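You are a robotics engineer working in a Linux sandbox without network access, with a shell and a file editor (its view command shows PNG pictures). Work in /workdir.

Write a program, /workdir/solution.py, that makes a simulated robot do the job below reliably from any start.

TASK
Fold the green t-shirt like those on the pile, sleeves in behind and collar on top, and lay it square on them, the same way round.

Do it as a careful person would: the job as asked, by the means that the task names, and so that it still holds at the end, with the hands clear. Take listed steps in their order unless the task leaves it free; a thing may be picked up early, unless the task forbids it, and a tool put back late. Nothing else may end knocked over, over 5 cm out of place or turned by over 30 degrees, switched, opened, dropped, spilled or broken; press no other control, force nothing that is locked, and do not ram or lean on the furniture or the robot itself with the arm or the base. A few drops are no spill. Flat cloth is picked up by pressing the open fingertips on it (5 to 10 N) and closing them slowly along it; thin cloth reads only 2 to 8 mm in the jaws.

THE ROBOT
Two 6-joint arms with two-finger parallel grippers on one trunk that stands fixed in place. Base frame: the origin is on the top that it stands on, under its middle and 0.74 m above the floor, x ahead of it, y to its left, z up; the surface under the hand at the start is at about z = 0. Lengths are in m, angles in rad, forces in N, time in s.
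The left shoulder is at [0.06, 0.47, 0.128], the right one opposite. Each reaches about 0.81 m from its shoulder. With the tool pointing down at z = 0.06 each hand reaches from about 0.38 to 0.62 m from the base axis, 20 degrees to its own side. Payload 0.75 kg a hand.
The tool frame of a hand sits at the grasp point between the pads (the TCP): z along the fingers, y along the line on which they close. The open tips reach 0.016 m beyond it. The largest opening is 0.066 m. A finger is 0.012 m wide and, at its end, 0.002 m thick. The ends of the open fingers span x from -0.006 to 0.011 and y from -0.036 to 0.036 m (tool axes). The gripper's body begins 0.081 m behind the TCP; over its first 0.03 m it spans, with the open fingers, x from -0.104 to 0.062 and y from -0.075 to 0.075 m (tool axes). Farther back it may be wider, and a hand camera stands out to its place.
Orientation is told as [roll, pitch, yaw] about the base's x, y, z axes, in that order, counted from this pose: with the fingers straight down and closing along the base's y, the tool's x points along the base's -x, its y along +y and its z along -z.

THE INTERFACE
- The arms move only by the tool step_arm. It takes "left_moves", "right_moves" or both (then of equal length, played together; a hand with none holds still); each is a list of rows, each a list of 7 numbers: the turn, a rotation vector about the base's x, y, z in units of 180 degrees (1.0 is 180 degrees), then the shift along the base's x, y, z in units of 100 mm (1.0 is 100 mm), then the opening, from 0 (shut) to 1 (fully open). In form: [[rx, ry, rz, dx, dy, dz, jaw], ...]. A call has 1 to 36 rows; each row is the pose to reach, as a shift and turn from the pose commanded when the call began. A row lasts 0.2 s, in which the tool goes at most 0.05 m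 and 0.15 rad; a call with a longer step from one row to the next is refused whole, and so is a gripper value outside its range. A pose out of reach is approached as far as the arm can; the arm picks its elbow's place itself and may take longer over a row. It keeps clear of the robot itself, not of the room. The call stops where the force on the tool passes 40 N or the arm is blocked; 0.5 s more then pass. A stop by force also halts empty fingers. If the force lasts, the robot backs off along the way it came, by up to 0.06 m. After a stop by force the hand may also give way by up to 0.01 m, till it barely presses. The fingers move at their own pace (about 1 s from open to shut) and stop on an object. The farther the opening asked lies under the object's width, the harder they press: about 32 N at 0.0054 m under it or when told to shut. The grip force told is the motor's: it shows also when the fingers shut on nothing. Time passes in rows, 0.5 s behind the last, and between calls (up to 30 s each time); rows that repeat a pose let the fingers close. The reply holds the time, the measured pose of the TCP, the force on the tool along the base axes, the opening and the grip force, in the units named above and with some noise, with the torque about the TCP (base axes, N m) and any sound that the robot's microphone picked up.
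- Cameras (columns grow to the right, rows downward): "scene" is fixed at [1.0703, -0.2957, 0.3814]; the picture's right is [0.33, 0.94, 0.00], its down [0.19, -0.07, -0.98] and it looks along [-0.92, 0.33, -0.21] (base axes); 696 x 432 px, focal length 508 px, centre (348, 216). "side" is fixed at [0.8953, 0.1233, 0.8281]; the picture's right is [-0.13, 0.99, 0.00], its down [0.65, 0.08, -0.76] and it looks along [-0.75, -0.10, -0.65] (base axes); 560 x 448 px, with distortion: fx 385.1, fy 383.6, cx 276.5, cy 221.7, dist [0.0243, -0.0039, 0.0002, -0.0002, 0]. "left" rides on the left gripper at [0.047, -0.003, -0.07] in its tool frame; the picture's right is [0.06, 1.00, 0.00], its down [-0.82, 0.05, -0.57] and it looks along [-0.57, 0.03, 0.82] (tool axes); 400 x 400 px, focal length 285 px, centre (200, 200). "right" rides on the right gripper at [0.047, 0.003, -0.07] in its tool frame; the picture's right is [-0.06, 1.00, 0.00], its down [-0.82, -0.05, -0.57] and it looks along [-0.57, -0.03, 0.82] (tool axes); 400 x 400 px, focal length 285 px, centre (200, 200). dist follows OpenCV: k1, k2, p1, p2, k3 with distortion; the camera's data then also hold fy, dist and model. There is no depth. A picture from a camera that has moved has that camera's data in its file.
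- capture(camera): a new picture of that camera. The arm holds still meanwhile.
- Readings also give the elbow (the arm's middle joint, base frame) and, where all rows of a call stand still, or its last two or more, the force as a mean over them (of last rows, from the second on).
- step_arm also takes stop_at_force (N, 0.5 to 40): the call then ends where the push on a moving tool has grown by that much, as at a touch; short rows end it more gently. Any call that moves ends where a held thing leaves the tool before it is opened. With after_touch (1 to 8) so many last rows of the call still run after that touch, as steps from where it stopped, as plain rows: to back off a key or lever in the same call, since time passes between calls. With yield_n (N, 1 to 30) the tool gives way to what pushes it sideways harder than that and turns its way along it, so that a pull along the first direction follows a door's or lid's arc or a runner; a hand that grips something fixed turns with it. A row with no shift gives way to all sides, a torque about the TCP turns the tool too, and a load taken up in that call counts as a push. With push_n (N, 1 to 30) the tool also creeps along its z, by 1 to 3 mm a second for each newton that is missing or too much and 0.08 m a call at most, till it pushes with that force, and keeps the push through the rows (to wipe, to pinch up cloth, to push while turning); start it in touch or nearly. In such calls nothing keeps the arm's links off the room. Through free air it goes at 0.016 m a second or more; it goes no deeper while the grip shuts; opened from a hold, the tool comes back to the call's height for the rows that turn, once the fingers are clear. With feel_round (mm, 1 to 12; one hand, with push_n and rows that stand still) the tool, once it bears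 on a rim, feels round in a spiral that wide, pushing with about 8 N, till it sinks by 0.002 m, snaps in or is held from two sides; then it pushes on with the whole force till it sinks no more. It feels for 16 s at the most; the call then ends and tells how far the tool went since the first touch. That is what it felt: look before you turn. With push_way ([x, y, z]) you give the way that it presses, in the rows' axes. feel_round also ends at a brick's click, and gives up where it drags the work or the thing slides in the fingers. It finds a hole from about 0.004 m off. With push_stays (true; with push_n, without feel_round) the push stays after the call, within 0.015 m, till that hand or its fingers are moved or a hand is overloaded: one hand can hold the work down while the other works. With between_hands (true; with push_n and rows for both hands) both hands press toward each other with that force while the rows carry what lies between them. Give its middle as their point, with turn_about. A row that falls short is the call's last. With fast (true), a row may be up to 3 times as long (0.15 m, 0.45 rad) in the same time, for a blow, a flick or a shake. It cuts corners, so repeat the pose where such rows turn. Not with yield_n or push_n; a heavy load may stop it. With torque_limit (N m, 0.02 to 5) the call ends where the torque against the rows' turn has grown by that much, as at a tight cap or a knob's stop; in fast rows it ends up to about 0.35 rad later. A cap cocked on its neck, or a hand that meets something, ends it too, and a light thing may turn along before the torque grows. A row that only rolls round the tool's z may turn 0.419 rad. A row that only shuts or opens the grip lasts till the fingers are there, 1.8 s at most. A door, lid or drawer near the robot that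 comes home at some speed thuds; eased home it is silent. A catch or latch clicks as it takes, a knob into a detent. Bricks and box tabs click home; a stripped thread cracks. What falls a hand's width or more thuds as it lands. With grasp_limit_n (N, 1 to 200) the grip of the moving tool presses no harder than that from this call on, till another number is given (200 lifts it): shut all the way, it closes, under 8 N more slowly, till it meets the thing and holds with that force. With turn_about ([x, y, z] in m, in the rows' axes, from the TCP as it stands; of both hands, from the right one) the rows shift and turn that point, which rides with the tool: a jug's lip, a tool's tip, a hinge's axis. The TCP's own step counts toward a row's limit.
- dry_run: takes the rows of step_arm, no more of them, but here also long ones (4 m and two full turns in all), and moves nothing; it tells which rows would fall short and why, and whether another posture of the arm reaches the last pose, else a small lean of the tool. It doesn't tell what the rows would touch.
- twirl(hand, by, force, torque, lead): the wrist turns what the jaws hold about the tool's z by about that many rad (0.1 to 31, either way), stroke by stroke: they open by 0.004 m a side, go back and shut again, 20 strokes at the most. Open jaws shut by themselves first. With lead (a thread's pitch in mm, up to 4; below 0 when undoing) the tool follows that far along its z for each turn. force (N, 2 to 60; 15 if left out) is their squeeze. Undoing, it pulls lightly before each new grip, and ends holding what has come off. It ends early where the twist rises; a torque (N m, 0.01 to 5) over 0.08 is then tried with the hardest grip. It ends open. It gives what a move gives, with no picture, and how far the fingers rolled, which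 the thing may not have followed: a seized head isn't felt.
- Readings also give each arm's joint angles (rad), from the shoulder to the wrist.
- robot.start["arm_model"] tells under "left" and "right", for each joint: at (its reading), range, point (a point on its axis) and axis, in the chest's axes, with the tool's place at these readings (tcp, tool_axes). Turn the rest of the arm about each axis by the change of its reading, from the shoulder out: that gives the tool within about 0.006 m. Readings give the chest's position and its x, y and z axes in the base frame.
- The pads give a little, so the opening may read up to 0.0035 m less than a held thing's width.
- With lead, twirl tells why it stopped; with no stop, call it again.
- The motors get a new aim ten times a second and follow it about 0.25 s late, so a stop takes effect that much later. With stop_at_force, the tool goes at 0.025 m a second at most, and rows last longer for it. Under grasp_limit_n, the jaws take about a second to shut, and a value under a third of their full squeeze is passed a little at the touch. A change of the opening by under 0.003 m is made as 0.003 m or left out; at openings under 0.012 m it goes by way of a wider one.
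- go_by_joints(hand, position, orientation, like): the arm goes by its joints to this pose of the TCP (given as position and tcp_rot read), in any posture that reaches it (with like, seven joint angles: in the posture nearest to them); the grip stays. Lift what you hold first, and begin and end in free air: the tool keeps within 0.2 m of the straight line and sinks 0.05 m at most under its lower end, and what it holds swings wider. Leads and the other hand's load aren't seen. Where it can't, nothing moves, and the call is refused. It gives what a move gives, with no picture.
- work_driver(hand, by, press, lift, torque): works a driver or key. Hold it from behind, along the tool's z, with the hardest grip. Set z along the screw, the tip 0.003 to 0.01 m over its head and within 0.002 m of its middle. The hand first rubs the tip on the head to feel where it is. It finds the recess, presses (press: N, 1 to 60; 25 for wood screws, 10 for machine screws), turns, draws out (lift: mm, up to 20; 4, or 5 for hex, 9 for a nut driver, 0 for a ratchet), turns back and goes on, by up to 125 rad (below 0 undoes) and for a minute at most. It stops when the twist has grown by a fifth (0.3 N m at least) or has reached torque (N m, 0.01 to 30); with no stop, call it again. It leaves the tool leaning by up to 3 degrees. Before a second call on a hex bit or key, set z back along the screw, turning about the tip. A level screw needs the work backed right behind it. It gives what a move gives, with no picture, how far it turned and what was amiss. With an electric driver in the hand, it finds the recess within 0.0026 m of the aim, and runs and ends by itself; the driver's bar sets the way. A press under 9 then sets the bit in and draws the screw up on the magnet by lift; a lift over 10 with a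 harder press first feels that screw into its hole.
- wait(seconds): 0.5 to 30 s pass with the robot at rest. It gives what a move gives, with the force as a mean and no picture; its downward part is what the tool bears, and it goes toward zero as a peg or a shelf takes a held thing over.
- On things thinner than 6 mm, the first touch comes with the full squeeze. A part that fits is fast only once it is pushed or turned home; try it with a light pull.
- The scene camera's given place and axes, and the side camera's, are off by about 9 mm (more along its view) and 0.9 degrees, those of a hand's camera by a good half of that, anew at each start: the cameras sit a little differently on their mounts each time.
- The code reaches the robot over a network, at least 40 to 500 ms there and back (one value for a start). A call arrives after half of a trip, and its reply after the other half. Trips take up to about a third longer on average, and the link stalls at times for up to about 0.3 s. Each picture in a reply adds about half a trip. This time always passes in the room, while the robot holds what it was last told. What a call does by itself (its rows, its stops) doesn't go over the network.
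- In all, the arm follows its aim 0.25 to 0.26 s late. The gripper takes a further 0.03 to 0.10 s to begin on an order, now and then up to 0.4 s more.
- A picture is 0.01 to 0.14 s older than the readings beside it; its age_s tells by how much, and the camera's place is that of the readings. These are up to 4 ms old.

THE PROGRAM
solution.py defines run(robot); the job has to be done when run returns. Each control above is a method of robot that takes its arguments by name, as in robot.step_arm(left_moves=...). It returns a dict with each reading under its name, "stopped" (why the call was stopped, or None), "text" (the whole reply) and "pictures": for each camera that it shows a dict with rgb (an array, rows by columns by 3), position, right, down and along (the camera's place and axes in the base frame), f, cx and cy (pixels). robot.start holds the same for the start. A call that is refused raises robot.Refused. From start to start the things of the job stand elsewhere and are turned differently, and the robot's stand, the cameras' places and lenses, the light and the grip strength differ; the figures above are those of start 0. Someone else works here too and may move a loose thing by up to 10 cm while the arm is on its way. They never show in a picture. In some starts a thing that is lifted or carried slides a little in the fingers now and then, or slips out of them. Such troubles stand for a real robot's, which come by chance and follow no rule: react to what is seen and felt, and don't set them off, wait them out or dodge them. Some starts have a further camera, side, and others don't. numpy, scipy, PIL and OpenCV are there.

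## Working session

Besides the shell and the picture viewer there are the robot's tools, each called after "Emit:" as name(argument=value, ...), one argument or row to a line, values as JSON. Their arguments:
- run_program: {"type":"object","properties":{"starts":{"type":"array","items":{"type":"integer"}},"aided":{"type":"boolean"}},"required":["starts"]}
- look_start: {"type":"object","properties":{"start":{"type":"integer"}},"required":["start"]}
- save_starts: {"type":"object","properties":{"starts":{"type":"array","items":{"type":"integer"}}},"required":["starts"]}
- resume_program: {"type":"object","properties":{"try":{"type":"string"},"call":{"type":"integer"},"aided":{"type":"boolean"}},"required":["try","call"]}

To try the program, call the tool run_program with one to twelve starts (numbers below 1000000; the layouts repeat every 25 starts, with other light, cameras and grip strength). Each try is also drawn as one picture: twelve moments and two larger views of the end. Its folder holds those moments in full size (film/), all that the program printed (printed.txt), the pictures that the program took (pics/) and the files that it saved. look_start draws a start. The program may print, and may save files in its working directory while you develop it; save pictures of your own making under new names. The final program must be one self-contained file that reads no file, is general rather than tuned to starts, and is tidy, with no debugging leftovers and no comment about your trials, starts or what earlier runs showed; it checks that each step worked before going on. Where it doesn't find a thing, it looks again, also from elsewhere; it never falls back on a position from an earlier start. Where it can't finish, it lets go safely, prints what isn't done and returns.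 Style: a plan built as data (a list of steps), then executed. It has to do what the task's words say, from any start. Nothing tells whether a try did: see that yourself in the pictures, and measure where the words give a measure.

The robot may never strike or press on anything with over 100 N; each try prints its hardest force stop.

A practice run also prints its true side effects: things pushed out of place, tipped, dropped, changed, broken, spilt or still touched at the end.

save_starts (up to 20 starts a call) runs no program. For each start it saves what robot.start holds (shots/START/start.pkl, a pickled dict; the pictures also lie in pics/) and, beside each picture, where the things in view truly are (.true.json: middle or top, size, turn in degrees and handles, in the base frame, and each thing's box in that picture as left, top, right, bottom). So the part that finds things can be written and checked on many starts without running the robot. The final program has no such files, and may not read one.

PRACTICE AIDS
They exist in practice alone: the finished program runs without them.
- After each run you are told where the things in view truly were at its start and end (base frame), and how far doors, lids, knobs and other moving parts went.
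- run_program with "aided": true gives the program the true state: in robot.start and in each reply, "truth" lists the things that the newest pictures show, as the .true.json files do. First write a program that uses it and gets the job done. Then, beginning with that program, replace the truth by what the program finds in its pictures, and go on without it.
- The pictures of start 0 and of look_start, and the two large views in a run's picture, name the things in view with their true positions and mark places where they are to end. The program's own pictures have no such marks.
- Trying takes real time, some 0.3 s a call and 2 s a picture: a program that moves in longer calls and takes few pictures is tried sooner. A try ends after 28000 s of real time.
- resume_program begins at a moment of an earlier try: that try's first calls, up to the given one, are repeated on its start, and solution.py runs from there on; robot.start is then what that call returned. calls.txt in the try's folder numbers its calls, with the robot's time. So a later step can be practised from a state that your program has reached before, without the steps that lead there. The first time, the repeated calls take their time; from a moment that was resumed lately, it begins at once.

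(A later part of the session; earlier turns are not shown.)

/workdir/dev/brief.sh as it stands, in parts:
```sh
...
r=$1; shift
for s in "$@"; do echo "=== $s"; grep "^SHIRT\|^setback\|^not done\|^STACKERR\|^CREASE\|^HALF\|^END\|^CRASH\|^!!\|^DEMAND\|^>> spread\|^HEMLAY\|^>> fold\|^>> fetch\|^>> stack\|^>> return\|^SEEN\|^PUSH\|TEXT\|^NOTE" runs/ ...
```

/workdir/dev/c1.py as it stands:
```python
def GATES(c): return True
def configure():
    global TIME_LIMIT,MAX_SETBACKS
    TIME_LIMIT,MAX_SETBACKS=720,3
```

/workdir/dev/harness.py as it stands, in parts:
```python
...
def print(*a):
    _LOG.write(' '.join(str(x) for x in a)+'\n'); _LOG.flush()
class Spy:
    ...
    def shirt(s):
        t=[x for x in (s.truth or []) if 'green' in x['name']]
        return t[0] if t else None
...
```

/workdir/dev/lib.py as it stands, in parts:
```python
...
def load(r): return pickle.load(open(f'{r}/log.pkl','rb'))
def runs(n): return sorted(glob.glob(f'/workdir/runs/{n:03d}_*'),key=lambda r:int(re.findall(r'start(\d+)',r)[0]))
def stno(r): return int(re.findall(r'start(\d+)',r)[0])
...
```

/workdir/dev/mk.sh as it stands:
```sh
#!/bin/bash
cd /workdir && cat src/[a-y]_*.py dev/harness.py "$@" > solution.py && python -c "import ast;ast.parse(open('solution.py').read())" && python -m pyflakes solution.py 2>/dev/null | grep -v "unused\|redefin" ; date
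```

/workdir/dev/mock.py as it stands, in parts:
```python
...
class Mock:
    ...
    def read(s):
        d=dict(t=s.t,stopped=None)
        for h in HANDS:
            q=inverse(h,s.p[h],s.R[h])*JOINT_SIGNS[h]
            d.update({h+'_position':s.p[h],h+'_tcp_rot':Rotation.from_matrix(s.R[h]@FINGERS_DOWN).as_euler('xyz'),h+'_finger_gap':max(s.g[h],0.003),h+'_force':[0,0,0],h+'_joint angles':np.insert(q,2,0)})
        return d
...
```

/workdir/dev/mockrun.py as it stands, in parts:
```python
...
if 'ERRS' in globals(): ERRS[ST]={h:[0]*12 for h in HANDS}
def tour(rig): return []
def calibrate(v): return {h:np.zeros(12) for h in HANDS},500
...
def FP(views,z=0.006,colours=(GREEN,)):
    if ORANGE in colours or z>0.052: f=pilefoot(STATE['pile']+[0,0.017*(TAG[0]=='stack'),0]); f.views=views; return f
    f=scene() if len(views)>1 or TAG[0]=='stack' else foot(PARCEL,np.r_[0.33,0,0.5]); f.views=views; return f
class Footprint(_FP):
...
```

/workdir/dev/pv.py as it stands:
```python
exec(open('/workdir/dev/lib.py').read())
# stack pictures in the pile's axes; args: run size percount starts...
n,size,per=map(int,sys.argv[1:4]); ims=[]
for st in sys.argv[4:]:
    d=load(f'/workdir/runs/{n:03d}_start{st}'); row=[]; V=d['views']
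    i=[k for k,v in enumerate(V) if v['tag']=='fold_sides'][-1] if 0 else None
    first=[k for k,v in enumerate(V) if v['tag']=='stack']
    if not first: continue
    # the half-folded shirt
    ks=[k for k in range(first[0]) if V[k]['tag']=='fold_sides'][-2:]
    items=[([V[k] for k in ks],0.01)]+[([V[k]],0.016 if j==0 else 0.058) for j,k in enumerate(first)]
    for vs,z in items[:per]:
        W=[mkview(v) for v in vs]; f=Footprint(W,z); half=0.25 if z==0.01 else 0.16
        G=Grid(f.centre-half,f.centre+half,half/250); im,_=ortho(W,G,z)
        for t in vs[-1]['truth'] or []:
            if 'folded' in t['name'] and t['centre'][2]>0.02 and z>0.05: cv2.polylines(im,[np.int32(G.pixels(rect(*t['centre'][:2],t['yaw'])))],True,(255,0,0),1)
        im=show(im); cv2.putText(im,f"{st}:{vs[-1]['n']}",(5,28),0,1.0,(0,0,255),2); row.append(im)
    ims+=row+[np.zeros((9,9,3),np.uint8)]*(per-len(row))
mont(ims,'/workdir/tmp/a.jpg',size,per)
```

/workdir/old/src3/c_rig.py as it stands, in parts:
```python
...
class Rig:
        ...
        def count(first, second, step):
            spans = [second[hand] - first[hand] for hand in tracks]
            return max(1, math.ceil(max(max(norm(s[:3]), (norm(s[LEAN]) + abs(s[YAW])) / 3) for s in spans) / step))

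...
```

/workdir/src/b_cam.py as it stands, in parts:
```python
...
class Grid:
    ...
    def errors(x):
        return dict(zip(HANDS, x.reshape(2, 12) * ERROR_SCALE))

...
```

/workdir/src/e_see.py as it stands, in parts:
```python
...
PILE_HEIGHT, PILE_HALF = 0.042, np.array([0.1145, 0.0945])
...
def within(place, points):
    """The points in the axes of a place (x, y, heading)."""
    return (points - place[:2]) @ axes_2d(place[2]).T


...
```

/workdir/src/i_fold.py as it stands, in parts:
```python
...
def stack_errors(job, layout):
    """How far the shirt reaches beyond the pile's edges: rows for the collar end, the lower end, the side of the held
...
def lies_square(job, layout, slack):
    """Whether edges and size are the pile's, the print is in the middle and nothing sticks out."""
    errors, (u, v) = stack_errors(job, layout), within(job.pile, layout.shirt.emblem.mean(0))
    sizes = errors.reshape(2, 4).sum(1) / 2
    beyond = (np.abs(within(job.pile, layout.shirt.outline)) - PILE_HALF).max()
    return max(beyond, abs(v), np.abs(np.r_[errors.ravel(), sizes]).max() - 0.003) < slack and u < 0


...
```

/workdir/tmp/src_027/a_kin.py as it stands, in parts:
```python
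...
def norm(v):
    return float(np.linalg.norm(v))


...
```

```bash
cd /workdir && python - <<'E'
def sub(f,a,b,n=1):
    s=open('src/'+f).read(); assert s.count(a)==n,(f,a,s.count(a)); open('src/'+f,'w').write(s.replace(a,b))
sub('i_fold.py','''    """Whether edges and size are the pile's, the print is in the middle and nothing sticks out."""
    errors, (u, v) = stack_errors(job, layout), within(job.pile, layout.shirt.emblem.mean(0))
    sizes = errors.reshape(2, 4).sum(1) / 2
    beyond = (np.abs(within(job.pile, layout.shirt.outline)) - PILE_HALF).max()
    return max(beyond, abs(v), np.abs(np.r_[errors.ravel(), sizes]).max() - 0.003) < slack and u < 0
''','''    """Whether edges, size and lower corners are the pile's, the print is in the middle and nothing sticks out."""
    errors, (u, v) = stack_errors(job, layout), within(job.pile, layout.shirt.emblem.mean(0))
    sizes, outline = errors.reshape(2, 4).sum(1) / 2, within(job.pile, layout.shirt.outline)
    bare = max(np.linalg.norm(outline + PILE_HALF * (1, side), axis=1).min() for side in (1, -1))
    beyond = (np.abs(outline) - PILE_HALF).max()
    return max(beyond, abs(v), np.abs(np.r_[errors.ravel(), sizes]).max() - 0.003, bare - 0.014) < slack and u < 0
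''')
E
ls runs/027_start126 runs/027_start126/pics | head -40; head -30 runs/027_start126/calls.txt | cut -c1-400; cat runs/027_start126/pics/$(ls runs/027_start126/pics | grep json | sed -n 8p); cat dev/mock.py | head -80
```

```text
runs/027_start126:
calls.txt
film
film.png
log.pkl
log.txt
pics
printed.txt
solution.py

runs/027_start126/pics:
000_left.json
000_left.png
000_right.json
000_right.png
000_scene.json
000_scene.png
000_side.json
000_side.png
004_left.json
004_left.png
005_right.json
005_right.png
007_left.json
007_left.png
008_right.json
008_right.png
011_left.json
011_left.png
012_right.json
012_right.png
014_left.json
014_left.png
015_right.json
015_right.png
018_left.json
018_left.png
019_right.json
019_right.png
021_left.json
1 1.1 s step_arm
2 5.4 s step_arm
3 5.6 s capture
4 6.0 s capture
5 8.4 s step_arm
6 8.7 s capture
7 9.1 s capture
8 12.0 s step_arm
9 12.2 s capture
10 12.5 s capture
11 15.0 s step_arm
12 15.3 s capture
13 15.7 s capture
14 19.6 s step_arm
15 19.8 s capture
16 20.2 s capture
17 22.6 s step_arm
18 22.9 s capture
19 23.2 s capture
20 26.1 s step_arm
21 26.4 s capture
22 26.7 s capture
23 32.6 s step_arm
24 32.8 s capture
25 33.2 s capture
26 35.9 s step_arm
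27 36.1 s capture
28 36.5 s capture
29 39.0 s step_arm
30 39.2 s capture
{"position": [0.3962, -0.3629, 0.504], "right": [-0.3467, -0.9351, 0.0735], "down": [-0.9374, 0.3427, -0.0619], "along": [0.0327, -0.0904, -0.9954], "f": 285.3, "cx": 200.0, "cy": 200.0, "age_s": 0.019}exec(open('/workdir/dev/lib.py').read())
class Refused(Exception): pass
class Mock:
    Refused=Refused
    def __init__(s):
        s.p={h:home(h)[:3] for h in HANDS}; s.R={h:FINGERS_DOWN.copy() for h in HANDS}; s.g={h:0.066 for h in HANDS}; s.t=0; s.start=s.read(); s.log=[]
    def read(s):
        d=dict(t=s.t,stopped=None)
        for h in HANDS:
            q=inverse(h,s.p[h],s.R[h])*JOINT_SIGNS[h]
            d.update({h+'_position':s.p[h],h+'_tcp_rot':Rotation.from_matrix(s.R[h]@FINGERS_DOWN).as_euler('xyz'),h+'_finger_gap':max(s.g[h],0.003),h+'_force':[0,0,0],h+'_joint angles':np.insert(q,2,0)})
        return d
    def step_arm(s,fast=False,**k):
        n=0; P={}
        for h in HANDS:
            if h+'_moves' in k:
                r=np.array(k[h+'_moves']); n=len(r); assert n<=36
                p0,R0=s.p[h],s.R[h]; P[h]=[]
                for row in r:
                    p=p0+row[3:6]/10; R=turn(row[:3]*math.pi)@R0
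                    assert norm(p-s.p[h])<=0.05*(3 if fast else 1)+1e-6 and norm(turn_of(R@s.R[h].T))<=0.15*(3 if fast else 1)+1e-6,(norm(p-s.p[h]),norm(turn_of(R@s.R[h].T)))
                    q=inverse(h,p,R)
                    if not (np.all(q>JOINT_LOW-0.03) and np.all(q<JOINT_HIGH+0.03)) or norm(forward(h,q)[0]-p)>0.002: print('   LIMIT',h,p,q)
                    s.p[h],s.R[h],s.g[h]=p,R,row[6]*0.066; P[h].append((p,R))
        s.t+=0.2*n+0.7
        if CHECK:
            A=[]
            for i in range(n):
                for h in P: s.p[h],s.R[h]=P[h][i]
                A.append(apart(s))
            s.log.append(np.min(A,0)); s.worst=np.argmin(A,0)
        if VERB: print(f'  t={s.t:.1f} n={n}',*[f'{h[0]} {pose_of(h,s.p[h],s.R[h],s.g[h])}' for h in P])
        return s.read()
    def capture(s,camera):
        if camera not in HANDS: return {}
        h=camera; return dict(pictures={h:dict(rgb=np.zeros((400,400,3),np.uint8),f=285,cx=200,cy=200,position=s.p[h],right=s.R[h][:,0],down=s.R[h][:,1],along=s.R[h][:,2])})
VERB=True; CHECK=False
def foot(poly,place,bee=0):
    g=TABLE_GRID; P=place[:2]+np.array(poly)@axes_2d(place[2]); m=np.zeros(g.shape,np.uint8); cv2.fillPoly(m,[np.int32(np.round(g.pixels(P)))],1); m=m>0
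    f=Footprint.__new__(Footprint); f.points=g.xy[m]; f.area=len(f.points)*g.cell**2; f.emblem_area=bee; f.found=f.whole=True; f.centre=f.points.mean(0); f.views=[]
    f.outline=g.metres(max(cv2.findContours(np.uint8(m),cv2.RETR_EXTERNAL,cv2.CHAIN_APPROX_NONE)[0],key=len)[:,0]); return f
def sym(half): return half+[(u,-v) for u,v in half[::-1]]
FLAT=sym([(-0.01,0.02),(0,0.047),(-0.035,0.15),(-0.1,0.245),(-0.175,0.205),(-0.16,0.152),(-0.42,0.152)])
BUNCH=sym([(-0.01,0.02),(0,0.047),(-0.05,0.14),(-0.12,0.2),(-0.175,0.19),(-0.16,0.152),(-0.42,0.152)])
STRIP=sym([(-0.01,0.02),(0,0.047),(-0.015,0.095),(-0.42,0.095)])
PARCEL=sym([(0.112,0.095),(-0.112,0.095)])
def _box(x0,x1,y,z0,z1): return np.array([(a,b,c) for a in np.linspace(x0,x1,6) for b in np.linspace(-y,y,7) for c in np.linspace(z0,z1,4)])
BODY=np.vstack([_box(-0.035,0.062,0.075,-0.13,-0.081),_box(-0.03,0.035,0.04,-0.25,-0.13),_box(-0.115,-0.03,0.03,-0.15,-0.07),_box(0.03,0.07,0.022,-0.09,-0.05),_box(-0.01,0.015,0.02,-0.05,0.016)])
from scipy.spatial import cKDTree
def cloud(h,p,R):
    q=inverse(h,p,R); elbow=SHOULDER[h]+UPPER_ARM*(rot_z(q[0])@rot_y(q[1]+ELBOW_SET))[:,2]; w=p-0.2*R[:,2]
    arm=np.array([elbow+s*(w-elbow)+0.03*np.array(d) for s in np.linspace(0,1,12) for d in [(1,0,0),(-1,0,0),(0,1,0),(0,-1,0),(0,0,1),(0,0,-1)]])
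    return np.vstack([p+BODY@R.T,arm])
def apart(s):
    c=[cloud(h,s.p[h],s.R[h]) for h in HANDS]
    return cKDTree(c[0]).query(c[1])[0].min(), min(np.linalg.norm(x[:,:2],axis=1).min() for x in c), min(x[:len(BODY)-168,2].min() for x in c)
HALFF=sym([(-0.01,0.02),(0,0.047),(-0.035,0.15),(-0.1,0.22),(-0.175,0.2),(-0.16,0.152),(-0.222,0.152)])
```

```bash
cd /workdir && cat > dev/t44.py <<'E'
exec(open('/workdir/dev/lib.py').read())
for r in map(int,sys.argv[1:]):
  for d in runs(r):
    try: D=load(d)
    except Exception: continue
    last={}; out=[]
    for v in D['views']:
        for t in v['truth'] or []:
            k=t['name']; c=np.array(t.get('centre',t.get('top',[0,0,0]))[:2]) if 'green' not in k else np.array(t['neck'][:2])
            if k in last and norm(c-last[k][0])>0.02 and ('green' not in k and v['tag'] not in('see_pile','shove','fetch_pile','stack','return_pile','clear_lane') or v['n']<48): out.append((k,last[k][1],v['n'],v['tag'],(c-last[k][0]).round(3)))
            last[k]=(c,v['n'])
    print(stno(d),out[:4])
E
python dev/t44.py 26 27 | cut -c1-250; dev/mk.sh dev/e8.py dev/c1.py; for k in 1 2; do OMP_NUM_THREADS=1 python dev/mockrun.py $k 2>&1 | tail -3; grep -i "LIMIT\|CRASH\|setback\|not done\|^END\|STACKERR\|Error" tmp/log.txt | cut -c1-200| head -20; done
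```

```text
100 []
102 []
103 []
104 []
106 []
107 []
109 []
111 []
113 []
114 []
115 []
118 []
126 []
127 []
129 []
130 []
131 []
132 []
133 []
135 []
138 []
141 []
142 []
144 []
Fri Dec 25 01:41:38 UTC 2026
  return _methods._mean(a, axis=axis, dtype=dtype,
numpy/_core/_methods.py:144: RuntimeWarning: invalid value encountered in scalar divide
  ret = ret.dtype.type(ret / rcount)
setback in 'fold its sides and sleeves behind': the shirt's front is not on top
setback in 'fold its sides and sleeves behind': the shirt is not folded at the right length
setback in 'fold its sides and sleeves behind': the shirt is not folded at the right length
setback in 'fold its sides and sleeves behind': the shirt is not folded at the right length
not done: clear the space between the arms
not done: lay the shirt flat, face up
not done: fold its lower half behind
not done: fold its sides and sleeves behind
not done: slide the pile between the arms
not done: lay the shirt on the pile
not done: slide the pile back to its place
not done: take the hands clear
END 526.7999999999996 4.216471433639526
  return _methods._mean(a, axis=axis, dtype=dtype,
numpy/_core/_methods.py:144: RuntimeWarning: invalid value encountered in scalar divide
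  ret = ret.dtype.type(ret / rcount)
setback in 'fold its sides and sleeves behind': the shirt's front is not on top
setback in 'fold its sides and sleeves behind': the shirt is not folded at the right length
setback in 'fold its sides and sleeves behind': the shirt is not folded at the right length
setback in 'fold its sides and sleeves behind': the shirt is not folded at the right length
not done: clear the space between the arms
not done: lay the shirt flat, face up
not done: fold its lower half behind
not done: fold its sides and sleeves behind
not done: slide the pile between the arms
not done: lay the shirt on the pile
not done: slide the pile back to its place
not done: take the hands clear
END 522.1999999999996 4.184039354324341
```

```bash
cd /workdir && sed -i "s/if len(views)>1 or TAG\[0\]=='stack' else/if len(views)>1 or TAG[0] in('stack','fold_sides') else/; s/^def tour(rig): return \[\]/def tour(rig): return []\ndef top_tones(v): return PLAIN_TOP/" dev/mockrun.py; for k in 1 2; do OMP_NUM_THREADS=1 python dev/mockrun.py $k 2>&1 | tail -3; grep -i "LIMIT\|CRASH\|setback\|not done\|^END\|STACKERR\|Error" tmp/log.txt | cut -c1-200| head -20; done; sed -i 's/720,3/900,4/' dev/c1.py; dev/mk.sh dev/e8.py dev/c1.py; rm -rf tmp/src_028; cp -r src tmp/src_028
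```

```text
STACKERR False 0.016 [ -4.  -4.  -1.   2.  21.  21. -13. -17.] bee [-0.032  0.018] beyond 0.022 pile [ 0.317  0.023 -0.092]
STACKERR False 0.018 [ -4.  -4.  -1.   2.  21.  21. -13. -17.] bee [-0.032  0.018] beyond 0.022 pile [ 0.317  0.023 -0.092]
STACKERR False 0.02 [ -4.  -4.  -1.   2.  21.  21. -13. -17.] bee [-0.032  0.018] beyond 0.022 pile [ 0.317  0.023 -0.092]
STACKERR True 0.022 [ -4.  -4.  -1.   2.  21.  21. -13. -17.] bee [-0.032  0.018] beyond 0.022 pile [ 0.317  0.023 -0.092]
STACKERR True 0.022 [ -1.  -4.  -1.   2.  17.  21. -13. -17.] bee [-0.032  0.018] beyond 0.022 pile [ 0.317  0.023 -0.092]
END 299.6 2.339249849319458
STACKERR False 0.016 [ -5.  -5.  -2.   0.  20.  20. -14. -18.] bee [-0.031 -0.018] beyond 0.020 pile [ 0.328  0.035 -3.076]
STACKERR False 0.018 [ -5.  -5.  -2.   0.  20.  20. -14. -18.] bee [-0.031 -0.018] beyond 0.020 pile [ 0.328  0.035 -3.076]
STACKERR False 0.02 [ -5.  -5.  -2.   0.  20.  20. -14. -18.] bee [-0.031 -0.018] beyond 0.020 pile [ 0.328  0.035 -3.076]
STACKERR True 0.022 [ -5.  -5.  -2.   0.  20.  20. -14. -18.] bee [-0.031 -0.018] beyond 0.020 pile [ 0.328  0.035 -3.076]
STACKERR True 0.022 [ -2.  -5.  -2.   0.  16.  20. -14. -18.] bee [-0.031 -0.018] beyond 0.020 pile [ 0.328  0.035 -3.076]
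END 317.4 2.489975929260254
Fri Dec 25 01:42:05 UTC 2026
```

Emit:
run_program(
  starts=[129,130,131,145,146,147,148,149,153,157,158,162],
  aided=true,
)

```text
start 129: the program ran to its end; ended at 495 s after 231 calls; force stops 0; side effects: none; picture: runs/028_start129/film.png
truly, at the start (base frame, m): green t-shirt middle [0.434, -0.159, 0.029], its own corners (two of the hem, then the upper outer ends) [[0.481, -0.144, 0.001], [0.433, -0.147, 0.001], [0.374, -0.087, 0.002], [0.464, -0.258, 0.005]], the middle of its top edge [0.385, -0.187, 0.002], 22% lying open
truly, at the end (base frame, m): green t-shirt middle [0.421, 0.487, 0.052], its own corners (two of the hem, then the upper outer ends) [[0.361, 0.513, 0.043], [0.322, 0.54, 0.043], [0.379, 0.457, 0.051], [0.44, 0.496, 0.042]], the middle of its top edge [0.304, 0.487, 0.045], 28% lying open; folded t-shirt middle [0.402, 0.49, 0.031], turned 82.0 degrees

start 130: the program ran to its end; ended at 471 s after 227 calls; force stops 0; side effects: none; picture: runs/028_start130/film.png
truly, at the start (base frame, m): green t-shirt middle [0.42, -0.117, 0.029], its own corners (two of the hem, then the upper outer ends) [[0.47, -0.114, 0.001], [0.423, -0.104, 0.001], [0.381, -0.03, 0.002], [0.423, -0.22, 0.005]], the middle of its top edge [0.366, -0.13, 0.002], 22% lying open
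truly, at the end (base frame, m): green t-shirt middle [0.422, 0.485, 0.053], its own corners (two of the hem, then the upper outer ends) [[0.337, 0.482, 0.043], [0.337, 0.51, 0.043], [0.381, 0.468, 0.059], [0.423, 0.499, 0.043]], the middle of its top edge [0.307, 0.477, 0.044], 29% lying open; folded t-shirt middle [0.411, 0.493, 0.031], turned 90.0 degrees; folded t-shirt middle [0.407, 0.489, 0.01], turned 88.0 degrees

start 131: the program ran to its end; ended at 403 s after 203 calls; force stops 0; side effects: none; picture: runs/028_start131/film.png
truly, at the start (base frame, m): green t-shirt middle [0.179, -0.01, 0.029], its own corners (two of the hem, then the upper outer ends) [[0.219, -0.04, 0.001], [0.188, -0.002, 0.001], [0.202, 0.081, 0.002], [0.116, -0.092, 0.005]], the middle of its top edge [0.127, 0.013, 0.002], 22% lying open; folded t-shirt middle [0.559, 0.407, 0.031], turned 46.0 degrees; folded t-shirt middle [0.558, 0.404, 0.01], turned 44.0 degrees
truly, at the end (base frame, m): green t-shirt middle [0.566, 0.406, 0.051], its own corners (two of the hem, then the upper outer ends) [[0.515, 0.446, 0.043], [0.518, 0.463, 0.045], [0.521, 0.388, 0.052], [0.587, 0.396, 0.043]], the middle of its top edge [0.47, 0.486, 0.047], 29% lying open; folded t-shirt middle [0.532, 0.424, 0.031], turned 46.0 degrees; folded t-shirt middle [0.534, 0.423, 0.01], turned 45.0 degrees

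start 145: the program ran to its end; ended at 461 s after 215 calls; force stops 0; side effects: none; picture: runs/028_start145/film.png
truly, at the start (base frame, m): green t-shirt middle [0.413, 0.197, 0.029], its own corners (two of the hem, then the upper outer ends) [[0.366, 0.182, 0.001], [0.414, 0.185, 0.001], [0.474, 0.125, 0.002], [0.382, 0.296, 0.005]], the middle of its top edge [0.461, 0.225, 0.002], 22% lying open; folded t-shirt middle [0.343, -0.433, 0.031], turned -89.0 degrees; folded t-shirt middle [0.341, -0.43, 0.01], turned -91.0 degrees
truly, at the end (base frame, m): green t-shirt middle [0.347, -0.446, 0.057], its own corners (two of the hem, then the upper outer ends) [[0.456, -0.397, 0.052], [0.393, -0.425, 0.043], [0.358, -0.455, 0.049], [0.387, -0.467, 0.065]], the middle of its top edge [0.466, -0.43, 0.05], 28% lying open; folded t-shirt middle [0.353, -0.437, 0.031], turned -87.0 degrees; folded t-shirt middle [0.353, -0.436, 0.01], turned -87.0 degrees

start 146: the program ran to its end; ended at 959 s after 441 calls; force stops 0; side effects: none; picture: runs/028_start146/film.png
truly, at the start (base frame, m): green t-shirt middle [0.321, -0.133, 0.029], its own corners (two of the hem, then the upper outer ends) [[0.37, -0.138, 0.001], [0.325, -0.121, 0.001], [0.295, -0.042, 0.002], [0.308, -0.236, 0.005]], the middle of its top edge [0.265, -0.139, 0.002], 22% lying open
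truly, at the end (base frame, m): green t-shirt middle [0.359, -0.254, 0.029], its own corners (two of the hem, then the upper outer ends) [[0.378, -0.287, 0.002], [0.381, -0.214, 0.002], [0.328, -0.232, 0.01], [0.341, -0.267, 0.037]], the middle of its top edge [0.303, -0.239, 0.041], 21% lying open; folded t-shirt middle [0.307, 0.483, 0.031], turned 91.0 degrees

start 147: the program ran to its end; ended at 1018 s after 432 calls; force stops 0; side effects: none; picture: runs/028_start147/film.png
truly, at the start (base frame, m): green t-shirt middle [0.14, 0.085, 0.029], its own corners (two of the hem, then the upper outer ends) [[0.111, 0.046, 0.001], [0.148, 0.076, 0.001], [0.231, 0.061, 0.002], [0.059, 0.149, 0.005]], the middle of its top edge [0.164, 0.136, 0.002], 22% lying open
truly, at the end (base frame, m): green t-shirt middle [0.576, -0.022, 0.017], its own corners (two of the hem, then the upper outer ends) [[0.571, 0.049, 0.02], [0.53, 0.015, 0.006], [0.545, 0.007, 0.004], [0.622, 0.003, 0.013]], the middle of its top edge [0.577, 0.107, 0.002], 26% lying open; folded t-shirt middle [0.552, -0.418, 0.031], turned -59.0 degrees; folded t-shirt middle [0.553, -0.428, 0.01], turned -59.0 degrees

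start 148: the program ran to its end; ended at 915 s after 409 calls; force stops 0; side effects: none; picture: runs/028_start148/film.png
truly, at the start (base frame, m): green t-shirt middle [0.398, 0.179, 0.029], its own corners (two of the hem, then the upper outer ends) [[0.348, 0.18, 0.001], [0.395, 0.167, 0.001], [0.431, 0.09, 0.002], [0.403, 0.282, 0.005]], the middle of its top edge [0.453, 0.189, 0.002], 22% lying open; folded t-shirt middle [0.343, -0.433, 0.031], turned -89.0 degrees; folded t-shirt middle [0.341, -0.43, 0.01], turned -91.0 degrees
truly, at the end (base frame, m): green t-shirt middle [0.318, -0.433, 0.055], its own corners (two of the hem, then the upper outer ends) [[0.43, -0.394, 0.043], [0.401, -0.441, 0.043], [0.361, -0.419, 0.043], [0.337, -0.462, 0.059]], the middle of its top edge [0.424, -0.451, 0.047], 28% lying open; folded t-shirt middle [0.334, -0.437, 0.031], turned -97.0 degrees; folded t-shirt middle [0.337, -0.443, 0.01], turned -98.0 degrees

start 149: the program ran to its end; ended at 657 s after 302 calls; force stops 0; side effects: none; picture: runs/028_start149/film.png
truly, at the start (base frame, m): green t-shirt middle [0.145, -0.052, 0.029], its own corners (two of the hem, then the upper outer ends) [[0.173, -0.093, 0.001], [0.157, -0.048, 0.001], [0.198, 0.026, 0.002], [0.058, -0.108, 0.005]], the middle of its top edge [0.105, -0.013, 0.002], 22% lying open; folded t-shirt middle [0.559, 0.407, 0.031], turned 46.0 degrees; folded t-shirt middle [0.557, 0.404, 0.01], turned 44.0 degrees
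truly, at the end (base frame, m): green t-shirt middle [0.575, 0.387, 0.052], its own corners (two of the hem, then the upper outer ends) [[0.518, 0.431, 0.043], [0.531, 0.475, 0.043], [0.51, 0.382, 0.054], [0.577, 0.413, 0.043]], the middle of its top edge [0.495, 0.481, 0.043], 30% lying open; folded t-shirt middle [0.562, 0.402, 0.031], turned 47.0 degrees; folded t-shirt middle [0.558, 0.402, 0.01], turned 47.0 degrees

start 153: the program ran to its end; ended at 949 s after 436 calls; force stops 0; side effects: none; picture: runs/028_start153/film.png
truly, at the start (base frame, m): green t-shirt middle [0.324, -0.153, 0.029], its own corners (two of the hem, then the upper outer ends) [[0.372, -0.141, 0.001], [0.324, -0.14, 0.001], [0.27, -0.075, 0.002], [0.345, -0.254, 0.005]], the middle of its top edge [0.273, -0.176, 0.002], 21% lying open
truly, at the end (base frame, m): green t-shirt middle [0.581, 0.012, 0.016], its own corners (two of the hem, then the upper outer ends) [[0.579, -0.05, 0.002], [0.584, -0.043, 0.018], [0.6, -0.035, 0.014], [0.571, 0.0, 0.001]], the middle of its top edge [0.592, -0.109, 0.002], 28% lying open; folded t-shirt middle [0.318, 0.475, 0.031], turned 96.0 degrees; folded t-shirt middle [0.314, 0.471, 0.01], turned 97.0 degrees

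start 157: the program ran to its end; ended at 756 s after 371 calls; force stops 0; side effects: none; picture: runs/028_start157/film.png
truly, at the start (base frame, m): green t-shirt middle [0.401, 0.183, 0.029], its own corners (two of the hem, then the upper outer ends) [[0.352, 0.193, 0.001], [0.395, 0.171, 0.001], [0.416, 0.089, 0.002], [0.426, 0.283, 0.005]], the middle of its top edge [0.457, 0.182, 0.002], 22% lying open; folded t-shirt middle [0.343, -0.433, 0.031], turned -89.0 degrees; folded t-shirt middle [0.341, -0.43, 0.01], turned -91.0 degrees
truly, at the end (base frame, m): green t-shirt middle [0.322, -0.439, 0.056], its own corners (two of the hem, then the upper outer ends) [[0.423, -0.413, 0.048], [0.378, -0.438, 0.043], [0.349, -0.414, 0.042], [0.364, -0.467, 0.057]], the middle of its top edge [0.437, -0.46, 0.043], 28% lying open; folded t-shirt middle [0.354, -0.443, 0.031], turned -90.0 degrees; folded t-shirt middle [0.349, -0.443, 0.01], turned -94.0 degrees

start 158: the program ran to its end; ended at 575 s after 264 calls; force stops 0; side effects: none; picture: runs/028_start158/film.png
truly, at the start (base frame, m): green t-shirt middle [0.418, -0.06, 0.029], its own corners (two of the hem, then the upper outer ends) [[0.466, -0.071, 0.001], [0.424, -0.048, 0.001], [0.404, 0.034, 0.002], [0.393, -0.16, 0.005]], the middle of its top edge [0.362, -0.058, 0.002], 22% lying open
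truly, at the end (base frame, m): green t-shirt middle [0.428, 0.488, 0.054], its own corners (two of the hem, then the upper outer ends) [[0.383, 0.506, 0.043], [0.342, 0.517, 0.043], [0.394, 0.461, 0.055], [0.42, 0.523, 0.042]], the middle of its top edge [0.296, 0.49, 0.043], 31% lying open; folded t-shirt middle [0.408, 0.496, 0.031], turned 88.0 degrees; folded t-shirt middle [0.406, 0.493, 0.01], turned 86.0 degrees

start 162: the program ran to its end; ended at 433 s after 193 calls; force stops 0; side effects: none; picture: runs/028_start162/film.png
truly, at the start (base frame, m): green t-shirt middle [0.37, -0.149, 0.029], its own corners (two of the hem, then the upper outer ends) [[0.418, -0.135, 0.001], [0.369, -0.137, 0.001], [0.311, -0.075, 0.002], [0.397, -0.249, 0.005]], the middle of its top edge [0.321, -0.176, 0.002], 21% lying open
truly, at the end (base frame, m): green t-shirt middle [0.426, 0.476, 0.053], its own corners (two of the hem, then the upper outer ends) [[0.34, 0.467, 0.043], [0.334, 0.498, 0.043], [0.403, 0.441, 0.053], [0.411, 0.506, 0.043]], the middle of its top edge [0.309, 0.488, 0.041], 28% lying open; folded t-shirt middle [0.423, 0.488, 0.031], turned 88.0 degrees; folded t-shirt middle [0.421, 0.483, 0.01], turned 88.0 degrees
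```

```bash
cd /workdir; for s in 129 130 131 145 146 147 148 149 153 157 158 162; do echo "=== $s"; grep "^setback\|^not done\|^STACKERR\|^HALF\|^END\|^CRASH\|^DEMAND\|^>> fold_in\|TEXT" runs/028_start$s/log.txt | sed 's/np.float64//g; s/ hem \[[^]]*\]//; s/{.left.*//' | awk '$0!=p{print} {p=$0}' | grep -v "^not done" | cut -c1-170; done
```

```text
=== 129
>> fold_in_half
HALF L 0.219 [0.408 0.041 0.021] edges [0.159 0.16  0.193 0.189] top [-0.012 -0.016] bee [-0.147 -0.   ]
STACKERR True 0.016 [-10. -10. -12.   9.   3.   3. -13.  -2.] bee [-0.039 -0.004] beyond 0.013 pile [0.329 0.041 3.139]
STACKERR True 0.022 [ -3. -12. -12.   5.   4.   3. -13.  -2.] bee [-0.039 -0.002] beyond 0.009 pile [0.329 0.041 3.139]
END 495.3 2800.8145248889923
=== 130
>> fold_in_half
HALF L 0.215 [0.408 0.047 0.04 ] edges [0.154 0.152 0.197 0.206] top [-0.014 -0.016] bee [-0.141 -0.   ]
STACKERR True 0.016 [ -0.  -0. -10. -13. -14. -14.   4.   9.] bee [-0.03   0.011] beyond 0.009 pile [ 0.343  0.058 -3.119]
STACKERR True 0.022 [ -1.  -0. -12. -12.  -0. -12.  -0.   5.] bee [-0.03   0.008] beyond 0.006 pile [ 0.343  0.058 -3.119]
END 470.4 2604.201388835907
=== 131
>> fold_in_half
HALF L 0.222 [0.41  0.045 0.13 ] edges [0.186 0.199 0.21  0.213] top [-0.005 -0.038] bee [-0.148  0.017]
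STACKERR False 0.016 [ 18.  18. -25. -27.   3.   3. -26.  -7.] bee [-0.015  0.001] beyond 0.018 pile [0.329 0.037 3.088]
STACKERR False 0.018 [-18. -18.   2.  17.  14.  14. -17.   1.] bee [-0.055 -0.009] beyond 0.019 pile [0.329 0.037 3.088]
STACKERR True 0.02 [-13. -13.  -0.  13.  14.  14. -21.  -0.] bee [-0.054 -0.014] beyond 0.016 pile [0.329 0.037 3.088]
STACKERR True 0.022 [-18. -23.  -0.  13.   9.   2. -21.  -0.] bee [-0.058 -0.01 ] beyond 0.016 pile [0.329 0.037 3.088]
END 402.9 2676.2120583057404
=== 145
>> fold_in_half
HALF L 0.222 [ 0.413 -0.032  0.123] edges [0.174 0.185 0.201 0.18 ] top [-0.007 -0.024] bee [-0.144  0.012]
STACKERR False 0.016 [ -0.  -0.  -9.  10. -11. -11. -14.  -6.] bee [-0.044  0.003] beyond 0.011 pile [0.327 0.019 0.108]
STACKERR False 0.018 [-24. -24.   9.  20.  -3.  -3.  -1.  24.] bee [-0.06  0.02] beyond 0.024 pile [0.327 0.019 0.108]
STACKERR True 0.02 [  7.   7. -11.   6.  -9.  -9. -10.  -6.] bee [-0.038  0.016] beyond 0.011 pile [0.327 0.019 0.108]
STACKERR True 0.022 [  7.   5. -12.   4.  -2.  -3. -12.  -3.] bee [-0.038  0.018] beyond 0.011 pile [0.327 0.019 0.108]
END 461.0 2544.117138147354
=== 146
>> fold_in_half
HALF L 0.225 [ 0.2   -0.046 -3.107] edges [0.165 0.155 0.218 0.195] top [-0.029 -0.016] bee [-0.143  0.001]
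DEMAND failed: the lower half has slipped out
setback in 'fold its sides and sleeves behind': the lower half has slipped out
>> fold_in_half
HALF L 0.222 [0.41  0.047 0.044] edges [0.161 0.155 0.187 0.199] top [-0.022 -0.016] bee [-0.152  0.003]
STACKERR False 0.016 [  3.   3.  -1.  20. -19. -19.  -6.  -2.] bee [-0.038  0.016] beyond 0.021 pile [ 0.337  0.04  -3.029]
STACKERR False 0.018 [-5. -5.  8. 18.  1.  1.  2.  1.] bee [-0.045 -0.011] beyond 0.020 pile [ 0.337  0.04  -3.029]
STACKERR True 0.02 [-6. -6. -4. 16. -0. -0.  8. 10.] bee [-0.042 -0.018] beyond 0.020 pile [ 0.337  0.04  -3.029]
STACKERR False 0.022 [  8. -10.  -3.  19.   3.   2.   6.   8.] bee [-0.045 -0.023] beyond 0.019 pile [ 0.337  0.04  -3.029]
STACKERR False 0.022 [-6. -6.  7. 11.  9.  9. -4. -9.] bee [-0.048 -0.019] beyond 0.035 pile [ 0.337  0.04  -3.029]
setback in 'lay the shirt on the pile': the shirt does not lie square on the pile
setback in 'lay the shirt flat, face up': the time is up
END 958.7 4761.1233587265015
=== 147
      TEXT ['right hand out of reach, approached as far as the arm can: row 3 (row 3: joint 5 at its end (1 is at the shoulder); short by 0.008 m and 0.017 rad)']
>> fold_in_half
HALF L 0.216 [ 0.211  0.017 -3.056] edges [0.152 0.164 0.182 0.234] top [-0.014 -0.015] bee [-0.151 -0.006]
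STACKERR False 0.016 [-20. -20.  -1.  18.  15.  15.  -1.  -8.] bee [-0.055  0.001] beyond 0.022 pile [0.321 0.006 0.092]
STACKERR False 0.018 [-25. -25.  -5.  15.  -8.  -8. -13.  -8.] bee [-0.055  0.018] beyond 0.015 pile [0.321 0.006 0.092]
STACKERR False 0.02 [-20. -20. -13.  -1. -17. -17. -13.  -3.] bee [-0.05   0.011] beyond 0.007 pile [0.321 0.006 0.092]
STACKERR False 0.022 [-17. -17. -13.  -1. -17. -17. -15.  -3.] bee [-0.05   0.012] beyond 0.005 pile [0.321 0.006 0.092]
setback in 'lay the shirt on the pile': the shirt does not lie square on the pile
>> fold_in_half
HALF L 0.223 [0.213 0.05  3.089] edges [0.161 0.164 0.206 0.2  ] top [-0.012 -0.018] bee [-0.146 -0.001]
setback in 'lay the shirt on the pile': the time is up
END 1017.4 5048.217767000198
=== 148
>> fold_in_half
HALF L 0.211 [ 0.398 -0.025  0.078] edges [0.162 0.157 0.159 0.209] top [-0.013 -0.023] bee [-0.132 -0.024]
STACKERR False 0.016 [-37. -37.  -1.  26.   6.   6.  11.  -5.] bee [-0.042 -0.011] beyond 0.026 pile [0.337 0.022 0.029]
STACKERR False 0.018 [  3.   3. -12. -10. -21. -21. -12.  -4.] bee [-0.025 -0.011] beyond 0.003 pile [0.337 0.022 0.029]
STACKERR False 0.02 [-19. -19.   5.  14.  -6.  -6.   5.  20.] bee [-0.045  0.001] beyond 0.022 pile [0.337 0.022 0.029]
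STACKERR False 0.022 [ -3.  -3.  -0.   0. -21. -21.  -1.  26.] bee [-0.039  0.005] beyond 0.030 pile [0.337 0.022 0.029]
setback in 'lay the shirt on the pile': the shirt does not lie square on the pile
>> fold_in_half
HALF L 0.217 [ 0.41  -0.037  0.021] edges [0.172 0.154 0.219 0.212] top [-0.004 -0.018] bee [-0.149  0.002]
STACKERR False 0.016 [  1.   1. -13.  -4.   5.   5.  -7. -13.] bee [-0.038  0.005] beyond 0.007 pile [0.338 0.02  0.044]
STACKERR True 0.018 [  1.   1.  -2.   0. -13. -13.   3.  -7.] bee [-0.044 -0.004] beyond 0.005 pile [0.338 0.02  0.044]
STACKERR True 0.022 [-10.  -1.  -2.  -0.   2. -10.   3.  -9.] bee [-0.047 -0.005] beyond 0.004 pile [0.338 0.02  0.044]
END 914.5 4409.403368234634
=== 149
>> fold_in_half
HALF L 0.222 [ 0.212 -0.053 -3.098] edges [0.164 0.168 0.193 0.214] top [-0.012 -0.018] bee [-0.151 -0.003]
STACKERR False 0.016 [  6.   6. -11. -10. -17. -17.   1.   1.] bee [-0.023  0.003] beyond 0.013 pile [0.316 0.029 3.076]
STACKERR True 0.018 [-9. -9. -1.  8. -4. -4. -1.  2.] bee [-0.044 -0.009] beyond 0.008 pile [0.316 0.029 3.076]
STACKERR True 0.022 [-10.  -5.  -3.   5.  14.  -4.   5.   6.] bee [-0.045 -0.013] beyond 0.014 pile [0.316 0.029 3.076]
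END 657.0 3633.177451133728
=== 153
>> fold_in_half
HALF L 0.227 [0.416 0.052 0.075] edges [0.16  0.158 0.198 0.181] top [-0.027 -0.021] bee [-0.148 -0.022]
STACKERR False 0.016 [ 15.  15.   4.  -1. -16. -16.  -7. -12.] bee [-0.037 -0.004] beyond 0.018 pile [ 0.349  0.041 -3.061]
DEMAND failed: the lower half has slipped out
setback in 'lay the shirt on the pile': the lower half has slipped out
>> fold_in_half
HALF L 0.218 [ 0.41   0.03  -0.049] edges [0.148 0.153 0.187 0.188] top [-0.022 -0.009] bee [-0.145 -0.009]
setback in 'lay the shirt on the pile': the time is up
END 948.8 4710.301322221756
=== 157
>> fold_in_half
HALF L 0.218 [ 0.406 -0.032  0.053] edges [0.158 0.161 0.177 0.201] top [-0.011 -0.023] bee [-0.147 -0.005]
STACKERR False 0.016 [-24. -24.  -1.  12.   1.   1.  12.   3.] bee [-0.045 -0.005] beyond 0.014 pile [0.325 0.019 0.049]
STACKERR False 0.018 [-18. -18.  -6. -13. -13. -13.   8.  17.] bee [-0.041 -0.004] beyond 0.017 pile [0.325 0.019 0.049]
STACKERR False 0.02 [-28. -28.  -5.  -5.   1.   1.  -9. -11.] bee [-0.047  0.011] beyond 0.001 pile [0.325 0.019 0.049]
STACKERR True 0.022 [-12. -12.  -4.  -5.  -8.  -8.  -3.   3.] bee [-0.039  0.003] beyond 0.004 pile [0.325 0.019 0.049]
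STACKERR True 0.022 [ -7. -14.  -4.  -5.  -1.  -4.  -4.   1.] bee [-0.04   0.004] beyond 0.004 pile [0.325 0.019 0.049]
END 756.1 4205.397680282593
=== 158
>> fold_in_half
HALF L 0.235 [ 0.193 -0.05  -3.095] edges [0.155 0.159 0.203 0.223] top [-0.014 -0.023] bee [-0.149  0.01 ]
DEMAND failed: the shirt is not folded at the right length
setback in 'fold its sides and sleeves behind': the shirt is not folded at the right length
>> fold_in_half
HALF L 0.223 [ 0.207 -0.033  3.11 ] edges [0.157 0.157 0.196 0.2  ] top [-0.02  -0.016] bee [-0.151  0.006]
STACKERR True 0.016 [ 4.  4. -4.  9. -3. -3.  1. 12.] bee [-0.03   0.009] beyond 0.012 pile [ 0.331  0.039 -3.174]
STACKERR True 0.022 [ 8.  0. -4.  7. -2. -3. -1. 14.] bee [-0.029  0.007] beyond 0.014 pile [ 0.331  0.039 -3.174]
END 575.2 3049.328243494034
=== 162
      TEXT ["left hand out of reach, approached as far as the arm can: row 1 (row 1: the arm can't take that pose from this posture; short by 0.0 m and 0.052 rad)"]
>> fold_in_half
HALF L 0.219 [ 0.208 -0.042  3.13 ] edges [0.159 0.171 0.2   0.208] top [-0.017 -0.015] bee [-0.153 -0.002]
STACKERR True 0.016 [  4.   4. -14. -15. -18. -18.   6.  13.] bee [-0.028  0.008] beyond 0.013 pile [ 0.322  0.037 -3.129]
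STACKERR True 0.022 [  1.   6. -14. -15.  -2. -14.  10.   7.] bee [-0.029  0.006] beyond 0.012 pile [ 0.322  0.037 -3.129]
END 433.0 2310.9201316833496
```

```bash
cd /workdir && python dev/pv.py 28 255 6 129 130 131 145 146 147
```

```text
(no output)
```

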